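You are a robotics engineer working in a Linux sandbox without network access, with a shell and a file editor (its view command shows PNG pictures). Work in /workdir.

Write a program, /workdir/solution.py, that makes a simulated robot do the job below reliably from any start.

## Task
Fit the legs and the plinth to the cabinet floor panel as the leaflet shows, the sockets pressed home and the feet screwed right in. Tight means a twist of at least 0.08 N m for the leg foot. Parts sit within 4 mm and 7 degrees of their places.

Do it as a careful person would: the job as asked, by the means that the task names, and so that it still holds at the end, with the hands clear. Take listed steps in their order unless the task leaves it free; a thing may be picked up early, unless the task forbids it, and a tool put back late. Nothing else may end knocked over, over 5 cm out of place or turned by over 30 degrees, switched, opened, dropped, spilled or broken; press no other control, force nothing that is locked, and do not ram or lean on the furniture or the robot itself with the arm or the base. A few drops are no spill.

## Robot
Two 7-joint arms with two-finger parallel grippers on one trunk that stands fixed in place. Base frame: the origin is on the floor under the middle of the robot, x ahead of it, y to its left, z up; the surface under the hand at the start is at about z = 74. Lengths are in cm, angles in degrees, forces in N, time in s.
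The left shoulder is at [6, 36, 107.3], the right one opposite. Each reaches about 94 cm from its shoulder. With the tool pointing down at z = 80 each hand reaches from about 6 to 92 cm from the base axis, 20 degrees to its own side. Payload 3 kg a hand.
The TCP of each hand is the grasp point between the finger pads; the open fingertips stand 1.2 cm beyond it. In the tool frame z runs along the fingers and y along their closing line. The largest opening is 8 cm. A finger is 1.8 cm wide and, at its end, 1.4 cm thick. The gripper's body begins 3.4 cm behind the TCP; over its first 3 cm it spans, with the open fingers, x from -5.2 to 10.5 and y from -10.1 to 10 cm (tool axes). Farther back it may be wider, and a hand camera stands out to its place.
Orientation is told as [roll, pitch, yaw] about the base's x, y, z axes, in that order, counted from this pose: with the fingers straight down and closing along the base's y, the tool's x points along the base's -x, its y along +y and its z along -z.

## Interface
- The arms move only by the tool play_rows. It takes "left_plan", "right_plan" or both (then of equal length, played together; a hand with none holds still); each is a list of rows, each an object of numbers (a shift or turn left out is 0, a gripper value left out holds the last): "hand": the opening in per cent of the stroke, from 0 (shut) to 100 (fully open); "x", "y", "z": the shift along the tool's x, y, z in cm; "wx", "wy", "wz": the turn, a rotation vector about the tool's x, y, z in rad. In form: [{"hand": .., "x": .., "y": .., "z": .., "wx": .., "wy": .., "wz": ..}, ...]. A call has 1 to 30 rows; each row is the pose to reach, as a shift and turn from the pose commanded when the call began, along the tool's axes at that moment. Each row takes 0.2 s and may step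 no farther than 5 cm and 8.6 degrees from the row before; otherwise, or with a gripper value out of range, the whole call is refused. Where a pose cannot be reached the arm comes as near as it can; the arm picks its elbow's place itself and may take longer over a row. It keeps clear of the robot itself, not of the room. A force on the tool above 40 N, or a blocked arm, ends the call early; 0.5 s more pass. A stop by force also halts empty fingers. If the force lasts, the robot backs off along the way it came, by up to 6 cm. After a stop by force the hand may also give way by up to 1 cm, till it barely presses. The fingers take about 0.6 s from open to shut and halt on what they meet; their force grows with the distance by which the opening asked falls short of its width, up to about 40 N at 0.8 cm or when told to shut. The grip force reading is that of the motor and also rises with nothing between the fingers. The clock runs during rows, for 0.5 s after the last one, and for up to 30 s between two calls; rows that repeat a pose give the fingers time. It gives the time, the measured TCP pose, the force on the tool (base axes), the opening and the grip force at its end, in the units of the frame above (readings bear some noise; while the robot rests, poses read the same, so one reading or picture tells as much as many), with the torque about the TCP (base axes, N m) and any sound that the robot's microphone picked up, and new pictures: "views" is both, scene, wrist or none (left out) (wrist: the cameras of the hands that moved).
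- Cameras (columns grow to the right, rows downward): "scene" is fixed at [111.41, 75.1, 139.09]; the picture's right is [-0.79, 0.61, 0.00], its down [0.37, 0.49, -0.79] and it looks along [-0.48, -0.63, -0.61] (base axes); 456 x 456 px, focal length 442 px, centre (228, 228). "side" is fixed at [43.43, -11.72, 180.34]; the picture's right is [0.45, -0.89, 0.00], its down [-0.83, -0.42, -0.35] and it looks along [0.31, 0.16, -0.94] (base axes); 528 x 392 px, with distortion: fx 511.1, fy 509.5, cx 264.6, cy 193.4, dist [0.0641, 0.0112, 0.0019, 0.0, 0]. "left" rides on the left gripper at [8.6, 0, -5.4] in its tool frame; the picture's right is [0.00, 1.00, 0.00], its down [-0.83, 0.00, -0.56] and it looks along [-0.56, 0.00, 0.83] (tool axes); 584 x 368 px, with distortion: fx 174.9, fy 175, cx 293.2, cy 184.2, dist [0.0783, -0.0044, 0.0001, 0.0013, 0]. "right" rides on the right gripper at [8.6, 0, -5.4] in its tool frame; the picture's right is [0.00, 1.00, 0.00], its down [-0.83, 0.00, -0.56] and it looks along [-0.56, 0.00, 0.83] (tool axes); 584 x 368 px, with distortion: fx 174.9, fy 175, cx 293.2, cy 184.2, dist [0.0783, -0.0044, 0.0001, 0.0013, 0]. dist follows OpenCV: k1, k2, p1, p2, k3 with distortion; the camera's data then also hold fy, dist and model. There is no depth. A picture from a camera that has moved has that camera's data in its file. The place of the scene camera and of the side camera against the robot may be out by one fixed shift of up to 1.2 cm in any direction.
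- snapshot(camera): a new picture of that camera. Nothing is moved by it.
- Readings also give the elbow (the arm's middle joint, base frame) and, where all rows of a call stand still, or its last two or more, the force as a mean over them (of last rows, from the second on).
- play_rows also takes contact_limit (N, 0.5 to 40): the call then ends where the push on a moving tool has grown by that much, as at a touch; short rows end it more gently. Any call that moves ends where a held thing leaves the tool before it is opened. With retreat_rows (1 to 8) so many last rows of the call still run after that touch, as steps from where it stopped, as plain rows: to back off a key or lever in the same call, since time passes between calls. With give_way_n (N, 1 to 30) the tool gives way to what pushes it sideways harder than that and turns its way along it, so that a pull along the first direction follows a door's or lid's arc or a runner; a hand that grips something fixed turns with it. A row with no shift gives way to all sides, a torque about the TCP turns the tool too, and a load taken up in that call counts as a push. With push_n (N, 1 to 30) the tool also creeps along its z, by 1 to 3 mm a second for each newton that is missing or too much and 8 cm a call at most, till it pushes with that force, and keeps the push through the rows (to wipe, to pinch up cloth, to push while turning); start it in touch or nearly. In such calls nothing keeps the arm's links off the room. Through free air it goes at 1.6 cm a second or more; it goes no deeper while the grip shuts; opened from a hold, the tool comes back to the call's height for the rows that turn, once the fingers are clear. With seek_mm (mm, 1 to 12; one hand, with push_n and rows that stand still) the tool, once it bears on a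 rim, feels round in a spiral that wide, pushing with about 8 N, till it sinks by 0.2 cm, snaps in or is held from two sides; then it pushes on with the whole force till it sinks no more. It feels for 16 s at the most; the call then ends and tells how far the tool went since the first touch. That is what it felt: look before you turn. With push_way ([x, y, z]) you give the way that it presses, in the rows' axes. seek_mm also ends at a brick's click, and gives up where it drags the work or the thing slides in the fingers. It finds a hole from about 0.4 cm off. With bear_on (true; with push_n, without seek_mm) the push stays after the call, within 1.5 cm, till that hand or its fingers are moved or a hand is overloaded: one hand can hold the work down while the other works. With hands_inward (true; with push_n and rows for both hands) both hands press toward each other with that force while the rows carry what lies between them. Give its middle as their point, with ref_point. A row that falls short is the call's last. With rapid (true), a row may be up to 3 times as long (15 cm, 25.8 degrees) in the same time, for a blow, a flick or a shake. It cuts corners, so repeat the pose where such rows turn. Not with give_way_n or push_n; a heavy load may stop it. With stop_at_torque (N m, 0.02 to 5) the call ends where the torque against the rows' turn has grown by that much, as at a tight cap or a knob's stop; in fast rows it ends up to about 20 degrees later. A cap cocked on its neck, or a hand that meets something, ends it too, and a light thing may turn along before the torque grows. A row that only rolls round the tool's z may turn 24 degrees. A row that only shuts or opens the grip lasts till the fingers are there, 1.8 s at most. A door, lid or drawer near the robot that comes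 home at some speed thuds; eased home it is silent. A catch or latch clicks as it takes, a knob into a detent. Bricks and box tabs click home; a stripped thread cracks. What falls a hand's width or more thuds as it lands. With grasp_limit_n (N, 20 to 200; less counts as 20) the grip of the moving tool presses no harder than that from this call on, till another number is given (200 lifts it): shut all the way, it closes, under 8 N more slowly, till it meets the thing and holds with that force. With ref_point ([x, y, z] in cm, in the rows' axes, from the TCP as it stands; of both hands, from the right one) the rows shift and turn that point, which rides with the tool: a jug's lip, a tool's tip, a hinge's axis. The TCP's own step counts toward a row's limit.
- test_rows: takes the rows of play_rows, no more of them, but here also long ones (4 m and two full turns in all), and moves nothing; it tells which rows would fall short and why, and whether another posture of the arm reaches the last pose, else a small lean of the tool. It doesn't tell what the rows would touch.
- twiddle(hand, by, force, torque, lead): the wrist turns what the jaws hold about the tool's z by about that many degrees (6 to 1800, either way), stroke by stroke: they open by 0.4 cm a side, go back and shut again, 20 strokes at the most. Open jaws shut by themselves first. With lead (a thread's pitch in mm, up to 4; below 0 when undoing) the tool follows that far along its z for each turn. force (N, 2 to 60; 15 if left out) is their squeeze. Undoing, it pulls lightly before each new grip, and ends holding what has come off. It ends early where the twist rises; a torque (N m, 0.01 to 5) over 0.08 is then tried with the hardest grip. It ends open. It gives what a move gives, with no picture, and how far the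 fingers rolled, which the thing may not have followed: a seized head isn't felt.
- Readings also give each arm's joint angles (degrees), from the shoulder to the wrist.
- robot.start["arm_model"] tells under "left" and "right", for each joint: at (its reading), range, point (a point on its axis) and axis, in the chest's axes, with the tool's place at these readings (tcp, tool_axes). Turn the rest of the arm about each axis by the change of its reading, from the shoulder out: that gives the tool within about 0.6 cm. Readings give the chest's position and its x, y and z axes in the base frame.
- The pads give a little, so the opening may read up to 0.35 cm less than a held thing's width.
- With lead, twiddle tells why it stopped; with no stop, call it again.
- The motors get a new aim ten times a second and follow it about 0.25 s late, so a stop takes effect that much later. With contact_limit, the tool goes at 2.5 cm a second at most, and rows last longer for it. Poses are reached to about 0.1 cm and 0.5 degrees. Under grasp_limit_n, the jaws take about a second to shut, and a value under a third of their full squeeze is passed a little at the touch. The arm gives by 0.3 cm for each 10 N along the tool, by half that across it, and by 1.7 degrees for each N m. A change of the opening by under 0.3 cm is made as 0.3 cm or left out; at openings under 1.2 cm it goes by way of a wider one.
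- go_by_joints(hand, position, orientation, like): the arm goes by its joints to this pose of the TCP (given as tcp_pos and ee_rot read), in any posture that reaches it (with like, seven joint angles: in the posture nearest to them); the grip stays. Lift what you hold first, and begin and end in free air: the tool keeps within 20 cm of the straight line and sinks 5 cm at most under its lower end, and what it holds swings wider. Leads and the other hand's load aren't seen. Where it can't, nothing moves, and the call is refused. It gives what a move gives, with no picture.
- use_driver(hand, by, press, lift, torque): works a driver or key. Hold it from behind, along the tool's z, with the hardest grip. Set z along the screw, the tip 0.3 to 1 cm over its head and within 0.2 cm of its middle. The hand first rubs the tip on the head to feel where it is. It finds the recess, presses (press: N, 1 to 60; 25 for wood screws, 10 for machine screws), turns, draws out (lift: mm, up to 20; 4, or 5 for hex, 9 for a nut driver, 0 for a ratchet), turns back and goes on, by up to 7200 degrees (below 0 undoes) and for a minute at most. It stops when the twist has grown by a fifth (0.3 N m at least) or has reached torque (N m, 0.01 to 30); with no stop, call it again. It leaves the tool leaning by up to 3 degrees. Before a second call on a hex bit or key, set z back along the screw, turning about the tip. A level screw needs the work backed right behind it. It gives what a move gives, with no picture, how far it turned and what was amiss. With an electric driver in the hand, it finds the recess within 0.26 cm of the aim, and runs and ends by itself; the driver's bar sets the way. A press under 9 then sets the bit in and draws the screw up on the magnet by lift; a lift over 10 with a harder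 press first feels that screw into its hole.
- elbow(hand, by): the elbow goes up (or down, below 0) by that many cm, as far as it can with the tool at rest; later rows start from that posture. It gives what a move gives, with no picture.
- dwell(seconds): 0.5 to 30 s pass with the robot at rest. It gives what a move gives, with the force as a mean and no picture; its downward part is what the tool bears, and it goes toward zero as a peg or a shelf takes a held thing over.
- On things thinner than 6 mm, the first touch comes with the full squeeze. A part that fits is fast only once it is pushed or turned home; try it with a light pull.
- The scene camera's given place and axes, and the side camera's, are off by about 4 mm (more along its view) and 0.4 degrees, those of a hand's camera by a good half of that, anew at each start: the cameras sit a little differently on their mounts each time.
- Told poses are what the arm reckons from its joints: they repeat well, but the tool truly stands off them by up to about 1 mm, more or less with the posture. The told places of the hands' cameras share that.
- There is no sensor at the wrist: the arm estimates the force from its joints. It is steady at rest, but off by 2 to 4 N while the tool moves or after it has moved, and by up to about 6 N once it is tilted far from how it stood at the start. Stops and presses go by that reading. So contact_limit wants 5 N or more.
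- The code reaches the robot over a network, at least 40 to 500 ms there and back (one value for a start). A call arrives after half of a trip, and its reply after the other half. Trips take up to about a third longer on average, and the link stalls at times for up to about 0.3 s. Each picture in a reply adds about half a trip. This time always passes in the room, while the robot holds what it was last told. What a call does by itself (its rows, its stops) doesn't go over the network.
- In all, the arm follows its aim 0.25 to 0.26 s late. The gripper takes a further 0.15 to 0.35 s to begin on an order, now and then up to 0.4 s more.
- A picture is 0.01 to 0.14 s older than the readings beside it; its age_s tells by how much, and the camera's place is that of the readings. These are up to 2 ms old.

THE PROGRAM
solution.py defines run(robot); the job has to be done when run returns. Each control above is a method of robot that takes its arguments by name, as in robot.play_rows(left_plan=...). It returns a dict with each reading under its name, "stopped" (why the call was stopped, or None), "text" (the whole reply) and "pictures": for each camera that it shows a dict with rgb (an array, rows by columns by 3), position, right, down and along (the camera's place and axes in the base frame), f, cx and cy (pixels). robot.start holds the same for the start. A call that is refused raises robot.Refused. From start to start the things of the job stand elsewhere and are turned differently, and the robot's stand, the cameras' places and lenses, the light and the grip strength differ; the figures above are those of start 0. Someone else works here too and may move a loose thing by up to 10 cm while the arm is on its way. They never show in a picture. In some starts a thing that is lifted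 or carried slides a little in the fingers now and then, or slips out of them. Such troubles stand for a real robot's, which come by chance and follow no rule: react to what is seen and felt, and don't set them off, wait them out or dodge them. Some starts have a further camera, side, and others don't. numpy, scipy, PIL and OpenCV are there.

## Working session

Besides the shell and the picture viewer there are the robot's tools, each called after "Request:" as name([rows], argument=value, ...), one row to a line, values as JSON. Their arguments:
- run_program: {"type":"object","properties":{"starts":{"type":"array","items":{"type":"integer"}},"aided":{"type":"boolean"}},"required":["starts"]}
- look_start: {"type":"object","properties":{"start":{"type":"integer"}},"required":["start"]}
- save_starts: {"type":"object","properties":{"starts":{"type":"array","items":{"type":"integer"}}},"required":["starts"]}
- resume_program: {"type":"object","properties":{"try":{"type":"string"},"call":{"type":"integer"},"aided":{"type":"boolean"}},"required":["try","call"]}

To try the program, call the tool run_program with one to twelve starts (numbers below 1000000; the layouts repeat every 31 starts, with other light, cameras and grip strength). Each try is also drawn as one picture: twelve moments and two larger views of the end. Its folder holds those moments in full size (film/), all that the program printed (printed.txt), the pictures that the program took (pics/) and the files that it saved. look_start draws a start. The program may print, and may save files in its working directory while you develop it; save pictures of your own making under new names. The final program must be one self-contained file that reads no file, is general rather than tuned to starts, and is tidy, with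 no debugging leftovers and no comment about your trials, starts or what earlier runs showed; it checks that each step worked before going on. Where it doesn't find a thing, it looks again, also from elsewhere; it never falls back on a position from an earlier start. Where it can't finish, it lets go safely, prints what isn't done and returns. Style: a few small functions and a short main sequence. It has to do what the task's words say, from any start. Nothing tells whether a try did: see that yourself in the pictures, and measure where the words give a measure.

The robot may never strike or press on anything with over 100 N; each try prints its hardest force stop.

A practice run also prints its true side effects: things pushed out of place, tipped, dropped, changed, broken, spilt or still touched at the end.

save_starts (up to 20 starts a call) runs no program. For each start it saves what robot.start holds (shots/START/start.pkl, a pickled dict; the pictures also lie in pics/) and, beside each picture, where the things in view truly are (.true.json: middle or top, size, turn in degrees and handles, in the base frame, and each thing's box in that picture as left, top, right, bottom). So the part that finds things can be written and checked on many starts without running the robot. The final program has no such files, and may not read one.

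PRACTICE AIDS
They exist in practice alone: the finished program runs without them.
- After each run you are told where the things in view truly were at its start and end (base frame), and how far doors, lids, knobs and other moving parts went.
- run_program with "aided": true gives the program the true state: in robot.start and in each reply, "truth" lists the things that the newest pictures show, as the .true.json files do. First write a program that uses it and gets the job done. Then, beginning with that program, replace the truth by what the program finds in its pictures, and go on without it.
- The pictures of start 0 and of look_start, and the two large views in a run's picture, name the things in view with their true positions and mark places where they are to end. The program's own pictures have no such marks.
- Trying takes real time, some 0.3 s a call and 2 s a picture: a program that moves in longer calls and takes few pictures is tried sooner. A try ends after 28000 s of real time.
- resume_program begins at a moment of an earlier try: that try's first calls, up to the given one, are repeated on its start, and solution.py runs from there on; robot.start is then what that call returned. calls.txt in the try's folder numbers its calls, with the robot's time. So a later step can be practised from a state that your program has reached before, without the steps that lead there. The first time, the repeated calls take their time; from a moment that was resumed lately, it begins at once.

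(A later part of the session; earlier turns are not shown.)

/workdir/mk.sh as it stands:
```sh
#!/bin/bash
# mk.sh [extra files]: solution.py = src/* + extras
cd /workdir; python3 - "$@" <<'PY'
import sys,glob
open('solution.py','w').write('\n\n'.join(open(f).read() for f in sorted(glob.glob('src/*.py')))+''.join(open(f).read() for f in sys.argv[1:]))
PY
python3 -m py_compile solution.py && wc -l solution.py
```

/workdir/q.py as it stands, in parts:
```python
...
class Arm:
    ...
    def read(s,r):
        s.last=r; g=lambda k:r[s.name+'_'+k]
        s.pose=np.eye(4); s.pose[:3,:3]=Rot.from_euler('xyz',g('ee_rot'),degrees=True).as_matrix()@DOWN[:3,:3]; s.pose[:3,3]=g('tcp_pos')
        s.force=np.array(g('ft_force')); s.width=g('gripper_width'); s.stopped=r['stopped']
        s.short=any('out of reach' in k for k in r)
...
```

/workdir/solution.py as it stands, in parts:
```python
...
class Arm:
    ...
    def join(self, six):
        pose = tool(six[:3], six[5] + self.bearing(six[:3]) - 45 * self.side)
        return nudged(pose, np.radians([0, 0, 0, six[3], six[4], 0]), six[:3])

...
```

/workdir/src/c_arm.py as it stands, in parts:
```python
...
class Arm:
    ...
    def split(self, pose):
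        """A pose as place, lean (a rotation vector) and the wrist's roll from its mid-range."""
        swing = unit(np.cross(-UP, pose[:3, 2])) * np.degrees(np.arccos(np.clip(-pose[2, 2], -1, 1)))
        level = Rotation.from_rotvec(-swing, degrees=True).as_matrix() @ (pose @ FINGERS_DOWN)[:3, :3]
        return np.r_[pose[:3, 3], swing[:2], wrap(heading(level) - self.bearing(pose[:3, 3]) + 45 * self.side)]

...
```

Request:
run_program(starts=[500,501,502,503,504,505])

```text
start 500: the program ran to its end; ended at 3126 s after 1433 calls; force stops 0; side effects: none; picture: runs/042_start500/film.png
truly, at the start (base frame, cm): cabinet floor panel middle [71.7, 7.1, 74.9], turned -89.0 degrees; leg tube middle [83.0, -11.5, 80.2], turned -90.0 degrees; leg tube middle [83.0, -17.5, 80.2], turned -90.0 degrees; leg tube middle [83.0, -23.5, 80.2], turned -90.0 degrees; leg tube middle [83.0, -29.5, 80.2], turned -90.0 degrees; plinth clip middle [79.6, 39.4, 77.1], turned -83.0 degrees; plinth clip middle [80.7, 30.4, 77.1], turned -83.0 degrees; plinth middle [71.5, 45.6, 83.6], turned 7.0 degrees; leg socket middle [62.9, 37.4, 77.1], turned -83.0 degrees; leg foot middle [56.3, -11.8, 75.8], turned -126.0 degrees; leg socket middle [63.9, 28.5, 77.1], turned -83.0 degrees; leg foot middle [64.5, -25.5, 76.1], turned -90.0 degrees; leg socket middle [70.8, 38.3, 77.1], turned -83.0 degrees; leg foot middle [73.5, -15.5, 76.1], turned -90.0 degrees; leg socket middle [71.9, 29.4, 77.1], turned -83.0 degrees; leg foot middle [72.9, -34.5, 75.8], turned -170.0 degrees
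truly, at the end (base frame, cm): cabinet floor panel middle [68.0, 11.0, 74.9], turned -83.0 degrees; leg tube middle [76.5, 3.2, 82.0], turned -23.0 degrees; leg tube middle [57.3, 18.5, 82.0], turned -143.0 degrees; leg tube middle [74.3, 20.8, 82.1], turned -83.0 degrees; leg tube middle [69.4, 21.4, 77.9], turned -54.0 degrees; plinth clip middle [75.2, 20.8, 79.2], turned -84.0 degrees; plinth clip middle [77.4, 3.2, 79.1], turned -89.0 degrees; plinth middle [71.5, 45.6, 83.6], turned 7.0 degrees; leg socket middle [74.3, 20.7, 76.6], turned -83.0 degrees; leg foot middle [56.3, -11.8, 75.8], turned -126.0 degrees; leg socket middle [59.4, 1.0, 76.5], turned -83.0 degrees; leg foot middle [66.4, 27.5, 78.9], turned -148.0 degrees; leg socket middle [76.5, 3.2, 76.5], turned 97.0 degrees; leg foot middle [73.5, -15.5, 76.1], turned -90.0 degrees; leg socket middle [57.3, 18.5, 76.5], turned -83.0 degrees; leg foot middle [72.9, -34.5, 75.8], turned -170.0 degrees
Trouble: a foot does not sit in its place.
Trouble: a tube did not go into its place.
Trouble: a tube is not where it was.
Trouble: no tube was found that a hand can bring to its place.
Trouble: no tube was found that a hand can bring to its place.
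Trouble: no tube was found that a hand can bring to its place.
Trouble: no tube was found that a hand can bring to its place.
Trouble: no tube was found that a hand can bring to its place.
Trouble: no tube was found that a hand can bring to its place.
Trouble: no tube was found that a hand can bring to its place.
Trouble: no tube was found that a hand can bring to its place.
Trouble: no tube was found that a hand can bring to its place.
Trouble: no tube was found that a hand can bring to its place.
Trouble: no tube was found that a hand can bring to its place.
Trouble: no tube was found that a hand can bring to its place.
Trouble: no tube was found that a hand can bring to its place.
Not done: 1 x tube, 2 x clip, 4 x foot, 1 x plinth.

start 501: the program ran to its end; ended at 1189 s after 463 calls; force stops 0; side effects: none; picture: runs/042_start501/film.png
truly, at the start (base frame, cm): cabinet floor panel middle [72.5, 13.9, 74.9], turned -93.0 degrees; leg tube middle [84.6, -6.0, 80.2], turned -91.0 degrees; leg tube middle [84.4, -12.0, 80.2], turned -91.0 degrees; leg tube middle [84.3, -18.0, 80.2], turned -91.0 degrees; leg tube middle [84.1, -24.0, 80.2], turned -91.0 degrees; plinth clip middle [81.0, 44.7, 77.1], turned -96.0 degrees; plinth clip middle [80.0, 35.7, 77.1], turned -96.0 degrees; plinth middle [74.5, 52.5, 83.6], turned -6.0 degrees; leg socket middle [64.3, 46.6, 77.1], turned -96.0 degrees; leg foot middle [66.0, -9.6, 76.1], turned -91.0 degrees; leg socket middle [63.2, 37.6, 77.1], turned -96.0 degrees; leg foot middle [65.7, -19.6, 76.1], turned -91.0 degrees; leg socket middle [72.2, 45.7, 77.1], turned -96.0 degrees; leg foot middle [75.0, -9.8, 76.1], turned -91.0 degrees; leg socket middle [71.2, 36.7, 77.1],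 turned -96.0 degrees; leg foot middle [70.3, -29.5, 75.7], turned 2.0 degrees
truly, at the end (base frame, cm): cabinet floor panel middle [69.2, 14.4, 74.9], turned -94.0 degrees; leg tube middle [58.9, 6.3, 82.0], turned -95.0 degrees; leg tube middle [60.1, 23.8, 82.0], turned -96.0 degrees; leg tube middle [76.1, 5.1, 82.0], turned -96.0 degrees; leg tube middle [77.3, 22.7, 82.0], turned -95.0 degrees; plinth clip middle [78.1, 22.7, 79.1], turned -93.0 degrees; plinth clip middle [76.9, 5.1, 79.1], turned -94.0 degrees; plinth middle [81.0, 13.6, 83.0], turned -94.0 degrees; leg socket middle [77.3, 22.7, 76.6], turned -94.0 degrees; leg foot middle [77.3, 22.7, 87.4], turned -81.0 degrees; leg socket middle [58.9, 6.3, 76.6], turned -94.0 degrees; leg foot middle [76.1, 5.2, 87.4], turned -83.0 degrees; leg socket middle [76.1, 5.1, 76.6], turned 86.0 degrees; leg foot middle [60.1, 23.9, 87.4], turned -69.0 degrees; leg socket middle [60.1, 23.8, 76.5], turned -94.0 degrees; leg foot middle [58.9, 6.3, 87.4], turned -47.0 degrees
The legs and the plinth are fitted.

start 502: the program ran to its end; ended at 1549 s after 633 calls; force stops 0; side effects: none; picture: runs/042_start502/film.png
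truly, at the start (base frame, cm): cabinet floor panel middle [74.1, 9.7, 74.9], turned -85.0 degrees; leg tube middle [84.7, -13.8, 80.2], turned -102.0 degrees; leg tube middle [88.4, -32.8, 79.8], turned -127.0 degrees; leg tube middle [82.2, -25.5, 80.2], turned -102.0 degrees; leg tube middle [80.9, -31.4, 80.2], turned -102.0 degrees; plinth clip middle [81.8, 41.0, 77.1], turned -91.0 degrees; plinth clip middle [81.7, 32.0, 77.1], turned -91.0 degrees; plinth middle [74.6, 48.2, 83.6], turned -1.0 degrees; leg socket middle [65.0, 41.3, 77.1], turned -91.0 degrees; leg foot middle [65.7, -13.8, 76.1], turned -102.0 degrees; leg socket middle [64.8, 32.3, 77.1], turned -91.0 degrees; leg foot middle [75.9, -35.0, 75.8], turned 70.0 degrees; leg socket middle [73.0, 41.2, 77.1], turned -91.0 degrees; leg foot middle [74.5, -15.7, 76.1], turned -102.0 degrees; leg socket middle [72.8, 32.2, 77.1], turned -91.0 degrees; leg foot middle [66.3, -33.9, 75.7], turned 137.0 degrees
truly, at the end (base frame, cm): cabinet floor panel middle [68.3, 10.2, 74.9], turned -86.0 degrees; leg tube middle [76.5, 2.0, 82.0], turned -88.0 degrees; leg tube middle [59.3, 0.7, 82.0], turned -88.0 degrees; leg tube middle [75.2, 19.5, 82.0], turned -88.0 degrees; leg tube middle [58.0, 18.3, 82.0], turned -88.0 degrees; plinth clip middle [76.1, 19.6, 79.1], turned -85.0 degrees; plinth clip middle [77.3, 2.1, 79.1], turned -83.0 degrees; plinth middle [80.2, 11.1, 83.0], turned -86.0 degrees; leg socket middle [75.2, 19.5, 76.6], turned -86.0 degrees; leg foot middle [75.2, 19.5, 87.4], turned -71.0 degrees; leg socket middle [59.3, 0.7, 76.6], turned -86.0 degrees; leg foot middle [59.3, 0.7, 87.4], turned 12.0 degrees; leg socket middle [76.5, 2.0, 76.5], turned 94.0 degrees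; leg foot middle [76.5, 2.0, 87.4], turned -87.0 degrees; leg socket middle [58.0, 18.3, 76.6], turned -86.0 degrees; leg foot middle [58.0, 18.3, 87.4], turned 178.0 degrees
Trouble: the left hand did not get there: stopped in row 5 (left hand): the held thing left the tool.
Trouble: a foot is not where it was.
The legs and the plinth are fitted.

start 503: the program ran to its end; ended at 1430 s after 537 calls; force stops 0; side effects: none; picture: runs/042_start503/film.png
truly, at the start (base frame, cm): cabinet floor panel middle [72.0, 8.6, 74.9], turned -91.0 degrees; leg tube middle [81.3, -10.2, 80.2], turned -81.0 degrees; leg tube middle [82.2, -16.1, 80.2], turned -81.0 degrees; leg tube middle [83.2, -22.0, 80.2], turned -81.0 degrees; leg tube middle [84.2, -28.0, 80.2], turned -81.0 degrees; plinth clip middle [82.4, 39.8, 77.1], turned -96.0 degrees; plinth clip middle [81.5, 30.8, 77.1], turned -96.0 degrees; plinth middle [75.8, 47.6, 83.6], turned -6.0 degrees; leg socket middle [65.6, 41.5, 77.1], turned -96.0 degrees; leg foot middle [63.6, -17.1, 76.1], turned -81.0 degrees; leg socket middle [64.7, 32.5, 77.1], turned -96.0 degrees; leg foot middle [65.3, -27.0, 76.1], turned -81.0 degrees; leg socket middle [73.6, 40.7, 77.1], turned -96.0 degrees; leg foot middle [72.5, -15.7, 76.1], turned -81.0 degrees; leg socket middle [72.7, 31.7, 77.1], turned -96.0 degrees; leg foot middle [72.9, -35.6, 75.8], turned -2.0 degrees
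truly, at the end (base frame, cm): cabinet floor panel middle [67.2, 9.0, 74.9], turned -91.0 degrees; leg tube middle [57.3, 0.4, 82.0], turned -33.0 degrees; leg tube middle [57.6, 18.0, 82.0], turned -93.0 degrees; leg tube middle [74.5, 0.2, 82.0], turned -93.0 degrees; leg tube middle [74.8, 17.7, 82.0], turned -33.0 degrees; plinth clip middle [75.6, 17.7, 79.1], turned -91.0 degrees; plinth clip middle [75.3, 0.1, 79.1], turned -91.0 degrees; plinth middle [78.9, 8.9, 83.0], turned -91.0 degrees; leg socket middle [74.8, 17.7, 76.6], turned -91.0 degrees; leg foot middle [74.8, 17.7, 87.4], turned -52.0 degrees; leg socket middle [57.6, 18.0, 76.6], turned -91.0 degrees; leg foot middle [57.6, 18.0, 87.4], turned -58.0 degrees; leg socket middle [74.5, 0.2, 76.5], turned 89.0 degrees; leg foot middle [74.5, 0.1, 87.4], turned -69.0 degrees; leg socket middle [57.3, 0.4, 76.5], turned -91.0 degrees; leg foot middle [57.3, 0.4, 87.4], turned 69.0 degrees
Trouble: a clip is not where it was.
The legs and the plinth are fitted.

start 504: the program ran to its end; ended at 1257 s after 473 calls; force stops 0; side effects: none; picture: runs/042_start504/film.png
truly, at the start (base frame, cm): cabinet floor panel middle [69.2, 7.0, 74.9], turned -92.0 degrees; leg tube middle [85.0, -11.7, 80.2], turned -90.0 degrees; leg tube middle [85.1, -17.7, 80.2], turned -90.0 degrees; leg tube middle [85.1, -23.7, 80.2], turned -90.0 degrees; leg tube middle [85.2, -29.7, 80.2], turned -90.0 degrees; plinth clip middle [79.1, 39.5, 77.1], turned -106.0 degrees; plinth clip middle [76.5, 30.9, 77.1], turned -106.0 degrees; plinth middle [74.0, 48.4, 83.6], turned -16.0 degrees; leg socket middle [62.9, 44.3, 77.1], turned -106.0 degrees; leg foot middle [66.6, -15.8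, 76.1], turned -90.0 degrees; leg socket middle [60.4, 35.6, 77.1], turned -106.0 degrees; leg foot middle [73.2, -35.2, 75.8], turned -140.0 degrees; leg socket middle [70.6, 42.0, 77.1], turned -106.0 degrees; leg foot middle [75.6, -15.8, 76.1], turned -90.0 degrees; leg socket middle [68.0, 33.4, 77.1], turned -106.0 degrees; leg foot middle [75.6, -25.8, 76.1], turned -90.0 degrees
truly, at the end (base frame, cm): cabinet floor panel middle [65.6, 6.9, 74.9], turned -97.0 degrees; leg tube middle [54.9, -0.8, 82.0], turned -99.0 degrees; leg tube middle [72.1, -2.7, 82.0], turned -157.0 degrees; leg tube middle [57.0, 16.7, 82.0], turned -39.0 degrees; leg tube middle [74.1, 14.8, 82.0], turned -97.0 degrees; plinth clip middle [74.9, 14.7, 79.1], turned -96.0 degrees; plinth clip middle [73.0, -2.8, 79.1], turned -96.0 degrees; plinth middle [77.4, 5.5, 83.0], turned -96.0 degrees; leg socket middle [74.1, 14.8, 76.5], turned -97.0 degrees; leg foot middle [74.1, 14.8, 87.4], turned -66.0 degrees; leg socket middle [55.0, -0.8, 76.6], turned -97.0 degrees; leg foot middle [54.9, -0.8, 87.4], turned 168.0 degrees; leg socket middle [72.1, -2.7, 76.5], turned 83.0 degrees; leg foot middle [72.1, -2.7, 87.4], turned -81.0 degrees; leg socket middle [57.0, 16.7, 76.6], turned -97.0 degrees; leg foot middle [57.0, 16.7, 87.4], turned -68.0 degrees
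The legs and the plinth are fitted.

start 505: the program ran to its end; ended at 1206 s after 463 calls; force stops 0; side effects: none; picture: runs/042_start505/film.png
truly, at the start (base frame, cm): cabinet floor panel middle [73.8, 7.3, 74.9], turned -94.0 degrees; leg tube middle [84.5, -12.9, 80.2], turned -95.0 degrees; leg tube middle [84.0, -18.9, 80.2], turned -95.0 degrees; leg tube middle [83.5, -24.9, 80.2], turned -95.0 degrees; leg tube middle [83.0, -30.8, 80.2], turned -95.0 degrees; plinth clip middle [77.3, 37.1, 77.1], turned -95.0 degrees; plinth clip middle [76.5, 28.1, 77.1], turned -95.0 degrees; plinth middle [70.5, 44.8, 83.6], turned -5.0 degrees; leg socket middle [60.5, 38.5, 77.1], turned -95.0 degrees; leg foot middle [65.7, -15.3, 76.1], turned -95.0 degrees; leg socket middle [59.7, 29.5, 77.1], turned -95.0 degrees; leg foot middle [64.9, -25.3, 76.1], turned -95.0 degrees; leg socket middle [68.4, 37.8, 77.1], turned -95.0 degrees; leg foot middle [74.7, -16.1, 76.1], turned -95.0 degrees; leg socket middle [67.7, 28.9, 77.1], turned -95.0 degrees; leg foot middle [63.5, -33.5, 75.8], turned 78.0 degrees
truly, at the end (base frame, cm): cabinet floor panel middle [67.2, 8.0, 74.9], turned -93.0 degrees; leg tube middle [57.0, -0.3, 82.0], turned -95.0 degrees; leg tube middle [57.9, 17.3, 82.0], turned -95.0 degrees; leg tube middle [74.2, -1.2, 82.0], turned -94.0 degrees; leg tube middle [75.1, 16.4, 82.0], turned -94.0 degrees; plinth clip middle [76.0, 16.3, 79.1], turned -92.0 degrees; plinth clip middle [75.0, -1.2, 79.1], turned -93.0 degrees; plinth middle [78.9, 7.4, 83.0], turned -93.0 degrees; leg socket middle [75.1, 16.4, 76.6], turned -93.0 degrees; leg foot middle [75.1, 16.4, 87.4], turned -70.0 degrees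; leg socket middle [57.0, -0.3, 76.6], turned -93.0 degrees; leg foot middle [57.9, 17.3, 87.4], turned -86.0 degrees; leg socket middle [74.2, -1.2, 76.6], turned 87.0 degrees; leg foot middle [74.2, -1.2, 87.4], turned -82.0 degrees; leg socket middle [58.0, 17.3, 76.6], turned -93.0 degrees; leg foot middle [57.0, -0.3, 87.4], turned 38.0 degrees
The legs and the plinth are fitted.
```

```bash
cd /workdir; ls runs/042_start500 runs/042_start500/film runs/042_start500/pics | head -40; wc -l runs/042_start500/calls.txt; sed -n 1,5p runs/042_start500/calls.txt | cut -c1-250; cmp solution.py <(python3 -c "
import glob;print('\n\n'.join(open(f).read() for f in sorted(glob.glob('src/*.py'))),end='')") && echo same; cp solution.py clean_042.py
```

```text
runs/042_start500:
calls.txt
film
film.png
pics
printed.txt
solution.py

runs/042_start500/film:
00_0s.png
01_59s.png
02_169s.png
03_263s.png
04_414s.png
05_796s.png
06_992s.png
07_1407s.png
08_1751s.png
09_2163s.png
10_2957s.png
11_3126s.png

runs/042_start500/pics:
000_left.json
000_left.png
000_right.json
000_right.png
000_scene.json
000_scene.png
000_side.json
000_side.png
005_left.json
005_left.png
008_left.json
008_left.png
010_left.json
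010_left.png
013_left.json
013_left.png
015_left.json
1433 runs/042_start500/calls.txt
1 3.0 s play_rows
2 5.3 s go_by_joints
3 7.5 s play_rows
4 7.8 s snapshot
5 11.4 s play_rows
same
```

View /workdir/runs/042_start500/film.png

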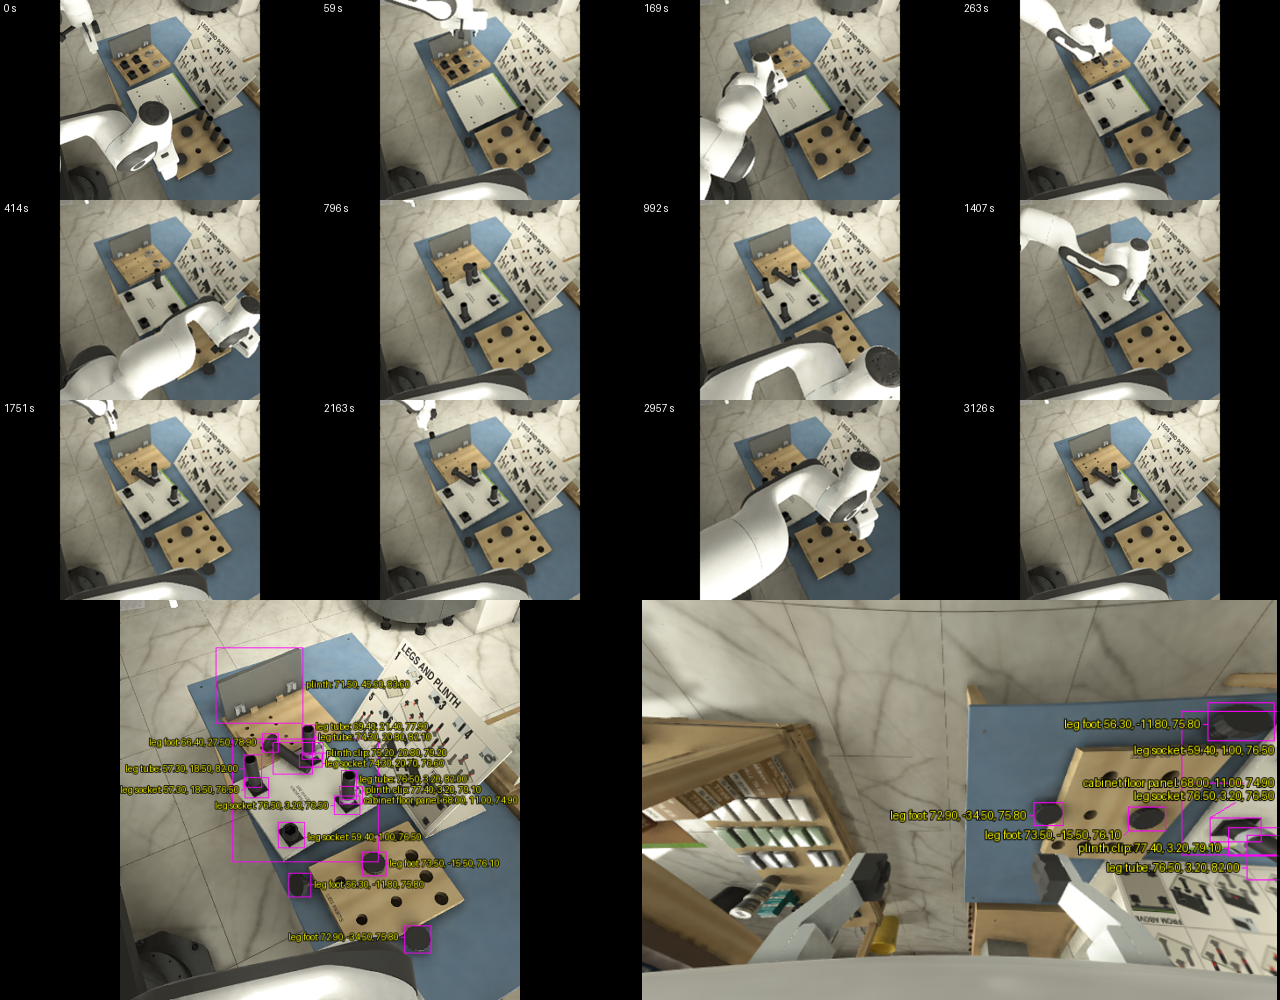

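```bash
cd /workdir; ./mk.sh devlog.py; cat > xk.py <<'E'


# ---- dev: stop after the second trouble
PATIENCE=1
E
./mk.sh devlog.py xk.py
```

```text
1762 solution.py
1766 solution.py
```

Request:
run_program(starts=[500], aided=true)

```text
start 500: the program ran to its end; ended at 738 s after 379 calls; force stops 0; side effects: none; picture: runs/043_start500/film.png
truly, at the start (base frame, cm): cabinet floor panel middle [71.7, 7.1, 74.9], turned -89.0 degrees; leg tube middle [83.0, -11.5, 80.2], turned -90.0 degrees; leg tube middle [83.0, -17.5, 80.2], turned -90.0 degrees; leg tube middle [83.0, -23.5, 80.2], turned -90.0 degrees; leg tube middle [83.0, -29.5, 80.2], turned -90.0 degrees; plinth clip middle [79.6, 39.4, 77.1], turned -83.0 degrees; plinth clip middle [80.7, 30.4, 77.1], turned -83.0 degrees; plinth middle [71.5, 45.6, 83.6], turned 7.0 degrees; leg socket middle [62.9, 37.4, 77.1], turned -83.0 degrees; leg foot middle [56.3, -11.8, 75.8], turned -126.0 degrees; leg socket middle [63.9, 28.5, 77.1], turned -83.0 degrees; leg foot middle [64.5, -25.5, 76.1], turned -90.0 degrees; leg socket middle [70.8, 38.3, 77.1], turned -83.0 degrees; leg foot middle [73.5, -15.5, 76.1], turned -90.0 degrees; leg socket middle [71.9, 29.4, 77.1], turned -83.0 degrees; leg foot middle [72.9, -34.5, 75.8], turned -170.0 degrees
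truly, at the end (base frame, cm): cabinet floor panel middle [67.2, 10.1, 74.9], turned -79.0 degrees; leg tube middle [59.4, -0.4, 82.0], turned -17.0 degrees; leg tube middle [56.0, 16.9, 82.0], turned -81.0 degrees; leg tube middle [72.7, 21.1, 82.3], turned -79.0 degrees; leg tube middle [76.0, 18.9, 81.7], turned -92.0 degrees; plinth clip middle [73.7, 20.9, 79.4], turned -75.0 degrees; plinth clip middle [77.8, 9.1, 76.5], turned 79.0 degrees; plinth middle [71.5, 45.6, 83.6], turned 7.0 degrees; leg socket middle [72.9, 20.3, 76.9], turned -79.0 degrees; leg foot middle [56.3, -11.8, 75.8], turned -126.0 degrees; leg socket middle [59.4, -0.4, 76.5], turned -79.0 degrees; leg foot middle [64.5, -25.5, 76.1], turned -90.0 degrees; leg socket middle [76.3, 2.8, 76.5], turned 101.0 degrees; leg foot middle [74.4, 19.8, 88.4], turned -79.0 degrees; leg socket middle [56.0, 16.9, 76.6], turned -79.0 degrees; leg foot middle [72.9, -34.5, 75.8], turned -170.0 degrees
Trouble: a foot does not sit in its place.
Not done: 4 x foot, 1 x plinth.
```

```bash
cd /workdir; grep -n "next_move foot" runs/043_start500/log.txt; awk '/next_move foot/{f=1} f' runs/043_start500/log.txt | cut -c1-260 | head -70; ls runs/043_start500 | tail -15; cat lt.sh tt.py vm.py
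```

```text
182:644s #334 next_move foot [ 73.49 -15.51  74.38] -> leg 1 right tilt 0 cost 2.0
194:687s #354 next_move foot [74.89 -1.23 87.25] -> leg 0 left tilt 0 cost 0.0
644s #334 next_move foot [ 73.49 -15.51  74.38] -> leg 1 right tilt 0 cost 2.0
658s #336 travel left [ 56.  69. 104.] [-55.7, 11.5, 23.6, 109.5, -5.1, 60.3, -29.9]
663s #339 sight v82 moved 0.02 err[-0.01  0.    0.03] yaw-0.0 lean0.0/0
666s #341 sight v83 moved 0.04 err[-0.04 -0.02  0.03] yaw0.0 lean0.0/0
673s #344     grip {} [73.49, -15.48, 77.82] F [1.4, -0.8, 1.1] w 5.24  
677s #347 check_load v84 foot q0.84 w5.24 err[-0.   -0.06  0.01] yaw0.0 lean0.4/1
677s #347 follow_panel v84 q0.93 err[ 0.07 -0.11 -0.  ] yaw0.6 lean0.0/0
682s #350 sink h11.45 off[0.03 0.05]
685s #352     grip {} [74.92, -1.15, 90.45] F [2.0, 1.0, 1.0] w 6.61  
687s #354 follow_panel v85 q0.94 err[ 0.05 -0.03 -0.  ] yaw0.5 lean0.0/0
687s #354 sits v85 foot 1 q0.88 err[-0.01 -0.03 -0.  ] yaw0.0 lean0.0/0
687s #354 inspect True foot 1 tube[74.9 -1.2 82. ]y-89t0 clip[75.8 -1.1 79.1]y-87t0 socket[74.9 -1.2 76.5]y91t0 foot[74.9 -1.2 89. ]y-72t0
687s #354 next_move foot [74.89 -1.23 87.25] -> leg 0 left tilt 0 cost 0.0
693s #355 travel right [ 56. -53. 104.] [-39.5, -1.7, 20.8, 125.0, 0.3, 56.3, -19.1]
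700s #358 follow_panel v86 q0.98 err[-0.01 -0.   -0.  ] yaw0.4 lean0.0/0
700s #358 sight v86 moved 0.04 err[-0.1  -0.   -0.04] yaw0.0 lean0.0/0
708s #361     grip {} [74.86, -1.18, 90.61] F [0.6, 0.0, -0.1] w 5.28  
712s #364 check_load v87 foot q0.78 w5.28 err[-0.1  -0.1   0.02] yaw-0.0 lean0.2/1
712s #364 follow_panel v87 q0.94 err[-0.04 -0.11 -0.  ] yaw-0.2 lean0.0/0
714s #366 check_load v88 foot q0.52 w5.28 err[-0.17  0.    0.02] yaw-0.0 lean0.8/6
714s #366 follow_panel v88 q0.97 err[ 0.02 -0.1  -0.  ] yaw-0.2 lean0.0/0
719s #368     go {'contact_limit': 8} [72.98, 19.91, 92.33] F [-1.1, -3.5, 0.0] w 5.28 row 7 (left hand): dF; the commanded pose  
722s #370 sink h11.15 off[0.02 0.09]
724s #371     grip {} [73.02, 20.05, 90.29] F [0.3, -0.3, -0.3] w 6.69  
726s #373 follow_panel v89 q0.95 err[ 0.03 -0.09 -0.  ] yaw-0.2 lean0.0/0
726s #373 sits v89 foot 0 q0.16 err[-1.45  0.26  0.6 ] yaw0.0 lean0.0/15
732s #377 follow_panel v91 q0.86 err[ 0.   -0.11  0.  ] yaw-0.2 lean0.0/0
732s #377 refind_panel err[ 0.   -0.11  0.  ] yaw-0.2 lean0.0/0
732s #377 sits v91 foot 0 q0.23 err[-1.48  0.24  0.6 ] yaw-0.0 lean0.0/15
732s #377 inspect False foot 0 
732s #377 UPSET a foot does not sit in its place put_on <- fit_parts <- fit_parts <- assemble
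737s #378 travel left [ 56.  69. 104.] [-29.8, 9.8, -3.8, 110.2, 0.4, 60.0, -33.6]
v077_look_from.pkl
v078_look_from.pkl
v079_look_from.pkl
v080_look_from.pkl
v081_look_from.pkl
v082_approach.pkl
v083_approach.pkl
v084_line_up.pkl
v085_inspect.pkl
v086_approach.pkl
v087_line_up.pkl
v088_line_up.pkl
v089_inspect.pkl
v090_look_from.pkl
v091_look_from.pkl
#!/bin/bash
# lt.sh run from to : log between two call numbers
awk -v a=$2 -v b=$3 '{n=substr($2,2)+0} n>=a&&n<=b' runs/$1/log.txt | grep -vE "${4:-travel|sits|refind_panel|follow_panel.*q(0\.[89]|1)| go \{.contact}" | sed -E "s/ +/ /g; s/\[ /[/g; s/the commanded pos.*//; s/\(left hand\)|\(right hand\)//; s/'push_n': /p/; s/'stop_at_torque': //; s/^[0-9]+s //; s/ <-.*//" | cut -c1-${5:-135}
"""truth near a spot: run x y radius from to"""
import sys,re,ast,numpy as np
run,x,y,r,a,b=sys.argv[1],*map(float,sys.argv[2:7])
for l in open(f'/workdir/runs/{run}/truth.txt'):
    n,t,rest=l.split(' ',2)
    if a<=int(n)<=b:
        print(n,t,[(k,c,yw,ti) for k,c,yw,ti in ast.literal_eval(rest) if k and np.hypot(c[0]-x,c[1]-y)<r])
import sys,pickle,cv2,numpy as np
def rd(f):
    d=pickle.load(open(f,'rb')); p=d['pic']
    if p['rgb'].ndim<3: p['rgb']=cv2.imdecode(p['rgb'],1)
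    return d
def sheet(ims,cols,out,scale=1):
    h=max(i.shape[0] for i in ims); w=max(i.shape[1] for i in ims); rows=-(-len(ims)//cols)
    S=np.zeros((rows*h,cols*w,3),'u1')
    for k,i in enumerate(ims):
        if i.ndim==2: i=np.dstack([i]*3)
        S[k//cols*h:k//cols*h+i.shape[0],k%cols*w:k%cols*w+i.shape[1]]=i[...,::-1]
    cv2.imwrite(out,cv2.resize(S,None,fx=scale,fy=scale,interpolation=cv2.INTER_CUBIC if scale>1 else cv2.INTER_AREA))
if __name__=='__main__':
    sheet([rd(f)['pic']['rgb'] for f in sys.argv[4:]],int(sys.argv[3]),sys.argv[1],float(sys.argv[2]))
```

```bash
cd /workdir; python3 tt.py 043_start500 75 -1.2 5 345 366 | cut -c1-330; python3 vm.py o.png 1.2 2 runs/043_start500/v08[4-9]*.pkl
```

```text
345 674.6 [('tube', [74.9, -1.1, 82.0], -89.0, 0), ('clip', [75.7, -1.1, 79.1], -87.0, 0), ('socket', [74.8, -1.2, 76.5], 91.0, 0)]
346 677.0 [('tube', [74.9, -1.1, 82.0], -89.0, 0), ('clip', [75.7, -1.1, 79.1], -87.0, 0), ('socket', [74.8, -1.2, 76.5], 91.0, 0), ('foot', [74.8, -1.1, 94.0], -72.0, 1)]
347 677.0 [('tube', [74.9, -1.1, 82.0], -89.0, 0), ('clip', [75.7, -1.1, 79.1], -87.0, 0), ('socket', [74.8, -1.2, 76.5], 91.0, 0), ('foot', [74.8, -1.1, 94.0], -72.0, 1)]
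348 678.8 [('tube', [74.9, -1.1, 82.0], -89.0, 0), ('clip', [75.7, -1.1, 79.1], -87.0, 0), ('socket', [74.8, -1.2, 76.5], 91.0, 0), ('foot', [75.0, -1.2, 92.5], -72.0, 0)]
349 680.8 [('tube', [74.9, -1.1, 82.0], -89.0, 0), ('clip', [75.7, -1.1, 79.1], -87.0, 0), ('socket', [74.8, -1.2, 76.5], 91.0, 0), ('foot', [74.9, -1.1, 90.1], -71.0, 0)]
350 682.5 [('tube', [74.9, -1.2, 82.0], -89.0, 0), ('clip', [75.8, -1.1, 79.1], -87.0, 0), ('socket', [74.9, -1.2, 76.5], 91.0, 0), ('foot', [75.0, -1.1, 88.9], -71.0, 0)]
351 683.6 [('tube', [74.9, -1.2, 82.0], -89.0, 0), ('clip', [75.8, -1.1, 79.1], -87.0, 0), ('socket', [74.9, -1.2, 76.5], 91.0, 0), ('foot', [74.9, -1.1, 89.0], -71.0, 0)]
352 685.2 [('tube', [74.9, -1.2, 82.0], -89.0, 0), ('clip', [75.8, -1.1, 79.1], -87.0, 0), ('socket', [74.9, -1.2, 76.5], 91.0, 0), ('foot', [74.9, -1.2, 89.0], -72.0, 0)]
353 687.0 [('tube', [74.9, -1.2, 82.0], -89.0, 0), ('clip', [75.8, -1.1, 79.1], -87.0, 0), ('socket', [74.9, -1.2, 76.5], 91.0, 0), ('foot', [74.9, -1.2, 89.0], -72.0, 0)]
354 687.0 [('tube', [74.9, -1.2, 82.0], -89.0, 0), ('clip', [75.8, -1.1, 79.1], -87.0, 0), ('socket', [74.9, -1.2, 76.5], 91.0, 0), ('foot', [74.9, -1.2, 89.0], -72.0, 0)]
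355 692.7 [('tube', [74.9, -1.2, 82.0], -89.0, 0), ('clip', [75.8, -1.1, 79.1], -87.0, 0), ('socket', [74.9, -1.2, 76.5], 91.0, 0), ('foot', [74.9, -1.2, 89.0], -72.0, 0)]
356 694.4 [('tube', [74.9, -1.2, 82.0], -89.0, 0), ('clip', [75.8, -1.1, 79.1], -87.0, 0), ('socket', [74.9, -1.2, 76.5], 91.0, 0), ('foot', [74.9, -1.2, 89.0], -72.0, 0)]
357 700.0 [('tube', [74.9, -1.2, 82.0], -89.0, 0), ('clip', [75.8, -1.1, 79.1], -87.0, 0), ('socket', [74.9, -1.2, 76.5], 91.0, 0), ('foot', [74.9, -1.2, 89.0], -72.0, 0)]
358 700.0 [('tube', [74.9, -1.2, 82.0], -89.0, 0), ('clip', [75.8, -1.1, 79.1], -87.0, 0), ('socket', [74.9, -1.2, 76.5], 91.0, 0), ('foot', [74.9, -1.2, 89.0], -72.0, 0)]
359 702.4 [('tube', [74.9, -1.2, 82.0], -89.0, 0), ('clip', [75.8, -1.1, 79.1], -87.0, 0), ('socket', [74.9, -1.2, 76.5], 91.0, 0), ('foot', [74.9, -1.2, 89.0], -72.0, 0)]
360 705.5 [('tube', [74.9, -1.2, 82.0], -89.0, 0), ('clip', [75.8, -1.1, 79.1], -87.0, 0), ('socket', [74.9, -1.2, 76.5], 91.0, 0), ('foot', [74.9, -1.2, 89.0], -72.0, 0)]
361 707.8 [('tube', [74.9, -1.1, 82.0], -89.0, 0), ('clip', [75.8, -1.1, 79.1], -87.0, 0), ('socket', [74.9, -1.2, 76.5], 91.0, 0), ('foot', [74.9, -1.1, 89.0], -72.0, 0)]
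362 709.7 [('tube', [74.9, -1.1, 85.2], -89.0, 0), ('clip', [75.8, -1.1, 79.1], -87.0, 0), ('socket', [74.9, -1.2, 76.5], 91.0, 0), ('foot', [74.9, -1.1, 92.2], -72.0, 0)]
363 711.5 [('socket', [75.9, 1.5, 76.5], 98.0, 0)]
364 711.5 [('socket', [75.9, 1.5, 76.5], 98.0, 0)]
365 714.0 [('socket', [76.3, 2.8, 76.5], 101.0, 0)]
366 714.0 [('socket', [76.3, 2.8, 76.5], 101.0, 0)]
```

View /workdir/o.png

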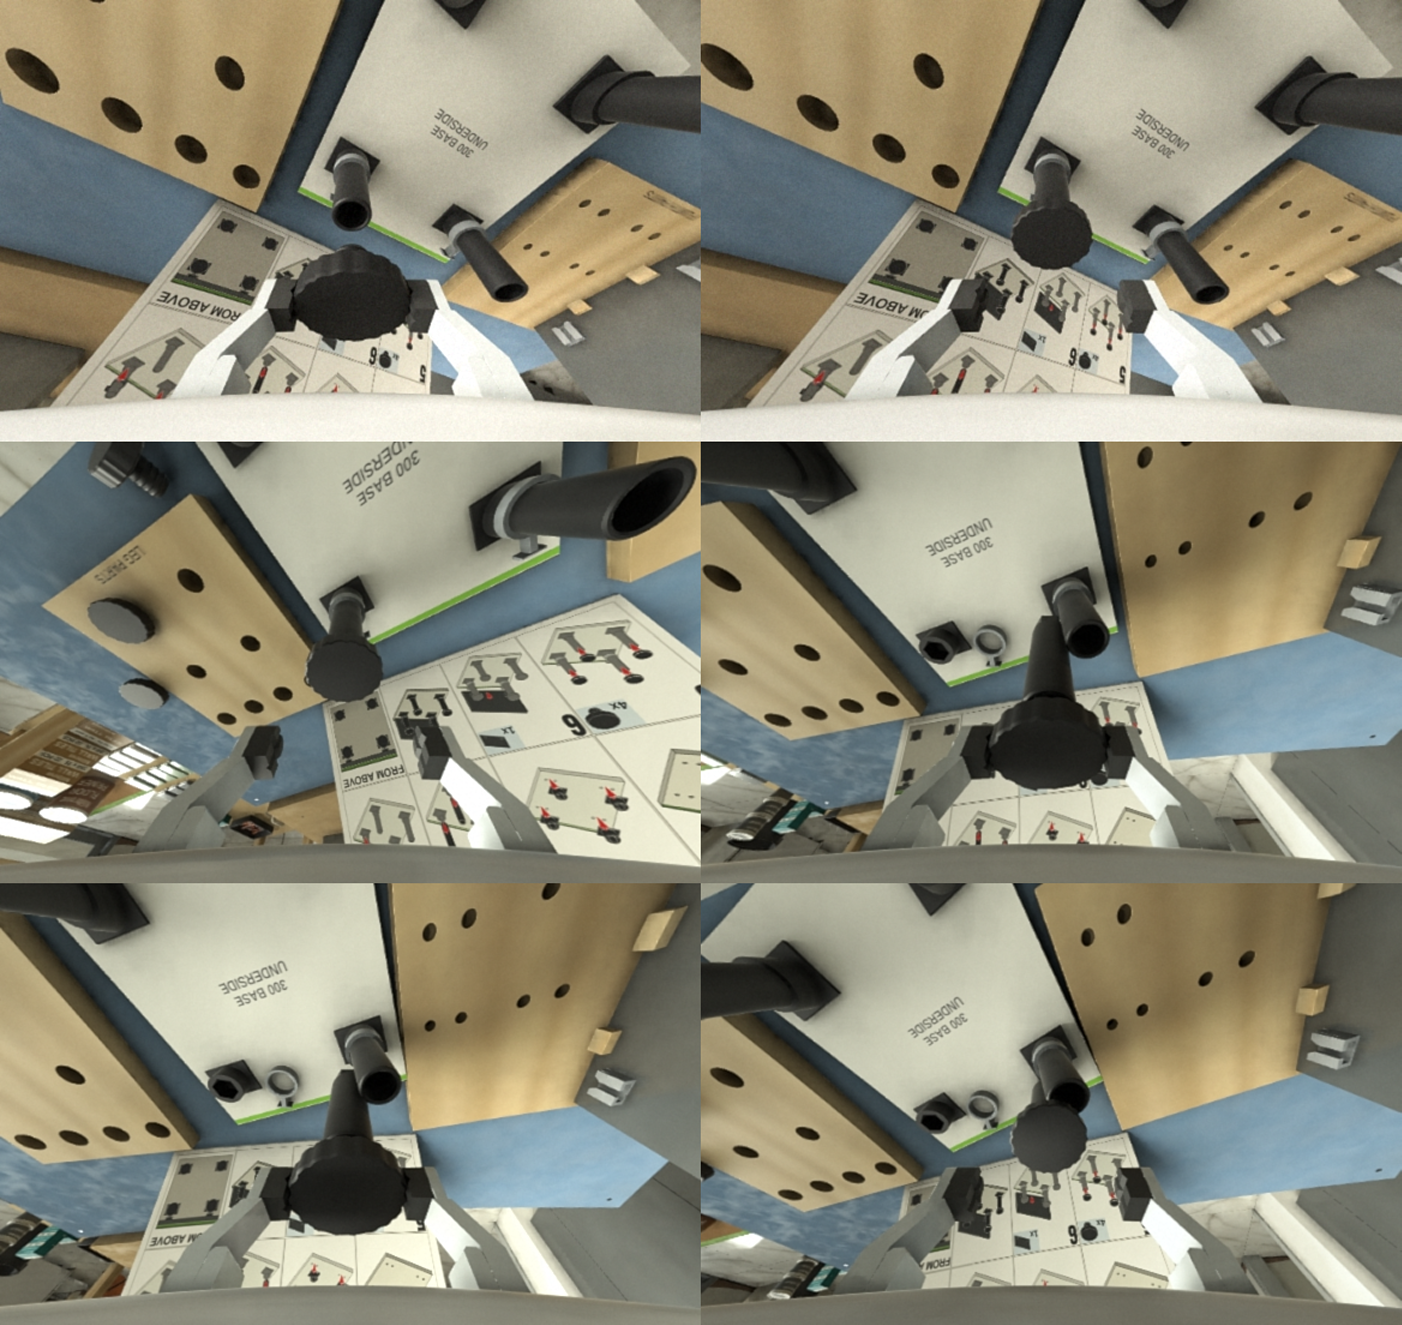

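```bash
cd /workdir; cat > h73.py <<'E'
"""every relay of a foot by way of a tube: how the foot turned while it stood, and whether the tube came along"""
import glob,re,ast,numpy as np
n_runs=0;out=[]
for f in sorted(glob.glob('runs/0[2-4]*/log.txt')):
    t=open(f).read()
    if 'next_move foot' not in t: continue
    n_runs+=1
    try: T={int(l.split(' ',2)[0]):ast.literal_eval(l.split(' ',2)[2]) for l in open(f[:-7]+'truth.txt')}
    except Exception: continue
    for m in re.finditer(r'#(\d+) next_move foot \[\s*([\d.]+)\s+(-?[\d.]+)\s+87.25\] -> leg (\d) (\w+) tilt (\d+)',t):
        n=int(m.group(1)); x,y=float(m.group(2)),float(m.group(3))
        seq=[]
        for k in range(n-6,n+12):
            F=[q for q in T.get(k,[]) if q[0]=='foot' and np.hypot(q[1][0]-x,q[1][1]-y)<1.5]; U=[q for q in T.get(k,[]) if q[0]=='tube' and np.hypot(q[1][0]-x,q[1][1]-y)<1.5]
            if F and U: seq.append((F[0][1][2],int(F[0][2]-U[0][2])%360,U[0][1][2]))
        s=[q for i,q in enumerate(seq) if i==0 or q!=seq[i-1]]
        print(f[5:-8],n,m.group(5),m.group(6),'CAME' if s and max(q[2] for q in s)>82.5 else '',[q[:2] for q in s if q[0]<92.5])
print(n_runs)
E
python3 h73.py | cut -c1-200
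```

```text
043_start500 354 left 0 CAME [(90.1, 18), (88.9, 18), (89.0, 18), (89.0, 17), (92.2, 17)]
49
```

```bash
cd /workdir; grep -h -E "next_move foot \[.* 8[5-9]\.[0-9]+ ?\]" runs/*/log.txt | wc -l;  grep -l -E "next_move foot \[.* 8[5-9]\.[0-9]+ ?\]" runs/*/log.txt; cat h36.py; echo; grep -h "next_move foot" runs/03*/log.txt | awk '{print $(NF-5),$(NF-4),$(NF-2),$NF}' | sort | awk '{k=$1" "$2" "$3; n[k]++; if($4>m[k])m[k]=$4} END{for(k in n)print k,n[k],m[k]}' | sort
```

```text
1
runs/043_start500/log.txt
"""planning rehearsal of the whole job from each layout's survey"""
from h11 import *
import multiprocessing as mp
def job(run):
    lay=int(run.split('start')[1])%31
    B,d=bench_at(run,18,lay)
    if B.missing(): B.parts=[]; B.look_closely=lambda at: []; B.search([x["view"] for x in load(run,range(1,18))])
    B.panel=shifted(B.panel,pull_needed(B)); out=f"{lay}"
    for kind in KINDS:
        out+=' |'
        while B.vacant(kind):
            m=next_move(B,kind)
            if m.cost==np.inf: return out+' NONE'
            m.part.leg,m.part.pose=m.leg,seat(kind,m.leg,KINDS[kind].release if kind=='foot' else KINDS[kind].home)
            out+=f' {m.cost:.0f}'+(f'/{lean(m.grasp):.0f}' if lean(m.grasp)>15 else '')
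    return out
if __name__=='__main__':
    seen={}
    for r in sorted(glob.glob('runs/0[23]*')):
        if glob.glob(r+'/v018_*') and glob.glob(r+'/v001_look_from*'): seen[int(r.split('start')[1])%31]=r[5:]
    with mp.Pool(2) as p:
        for r in p.imap(job,seen.values()): print(r,flush=True)

0 left 0 18 1.0
0 left 14 4 1.0
0 left 40 1 6.5
0 right 40 1 7.3
1 left 0 1 
1 right 0 12 1.0
1 right 14 12 1.0
2 left 0 1 0.9
2 left 14 1 1.0
2 right 0 15 1.3
2 right 14 4 1.2
2 right 28 1 4.4
3 right 0 4 0.3
3 right 14 10 1.3
3 right 28 8 4.1
```

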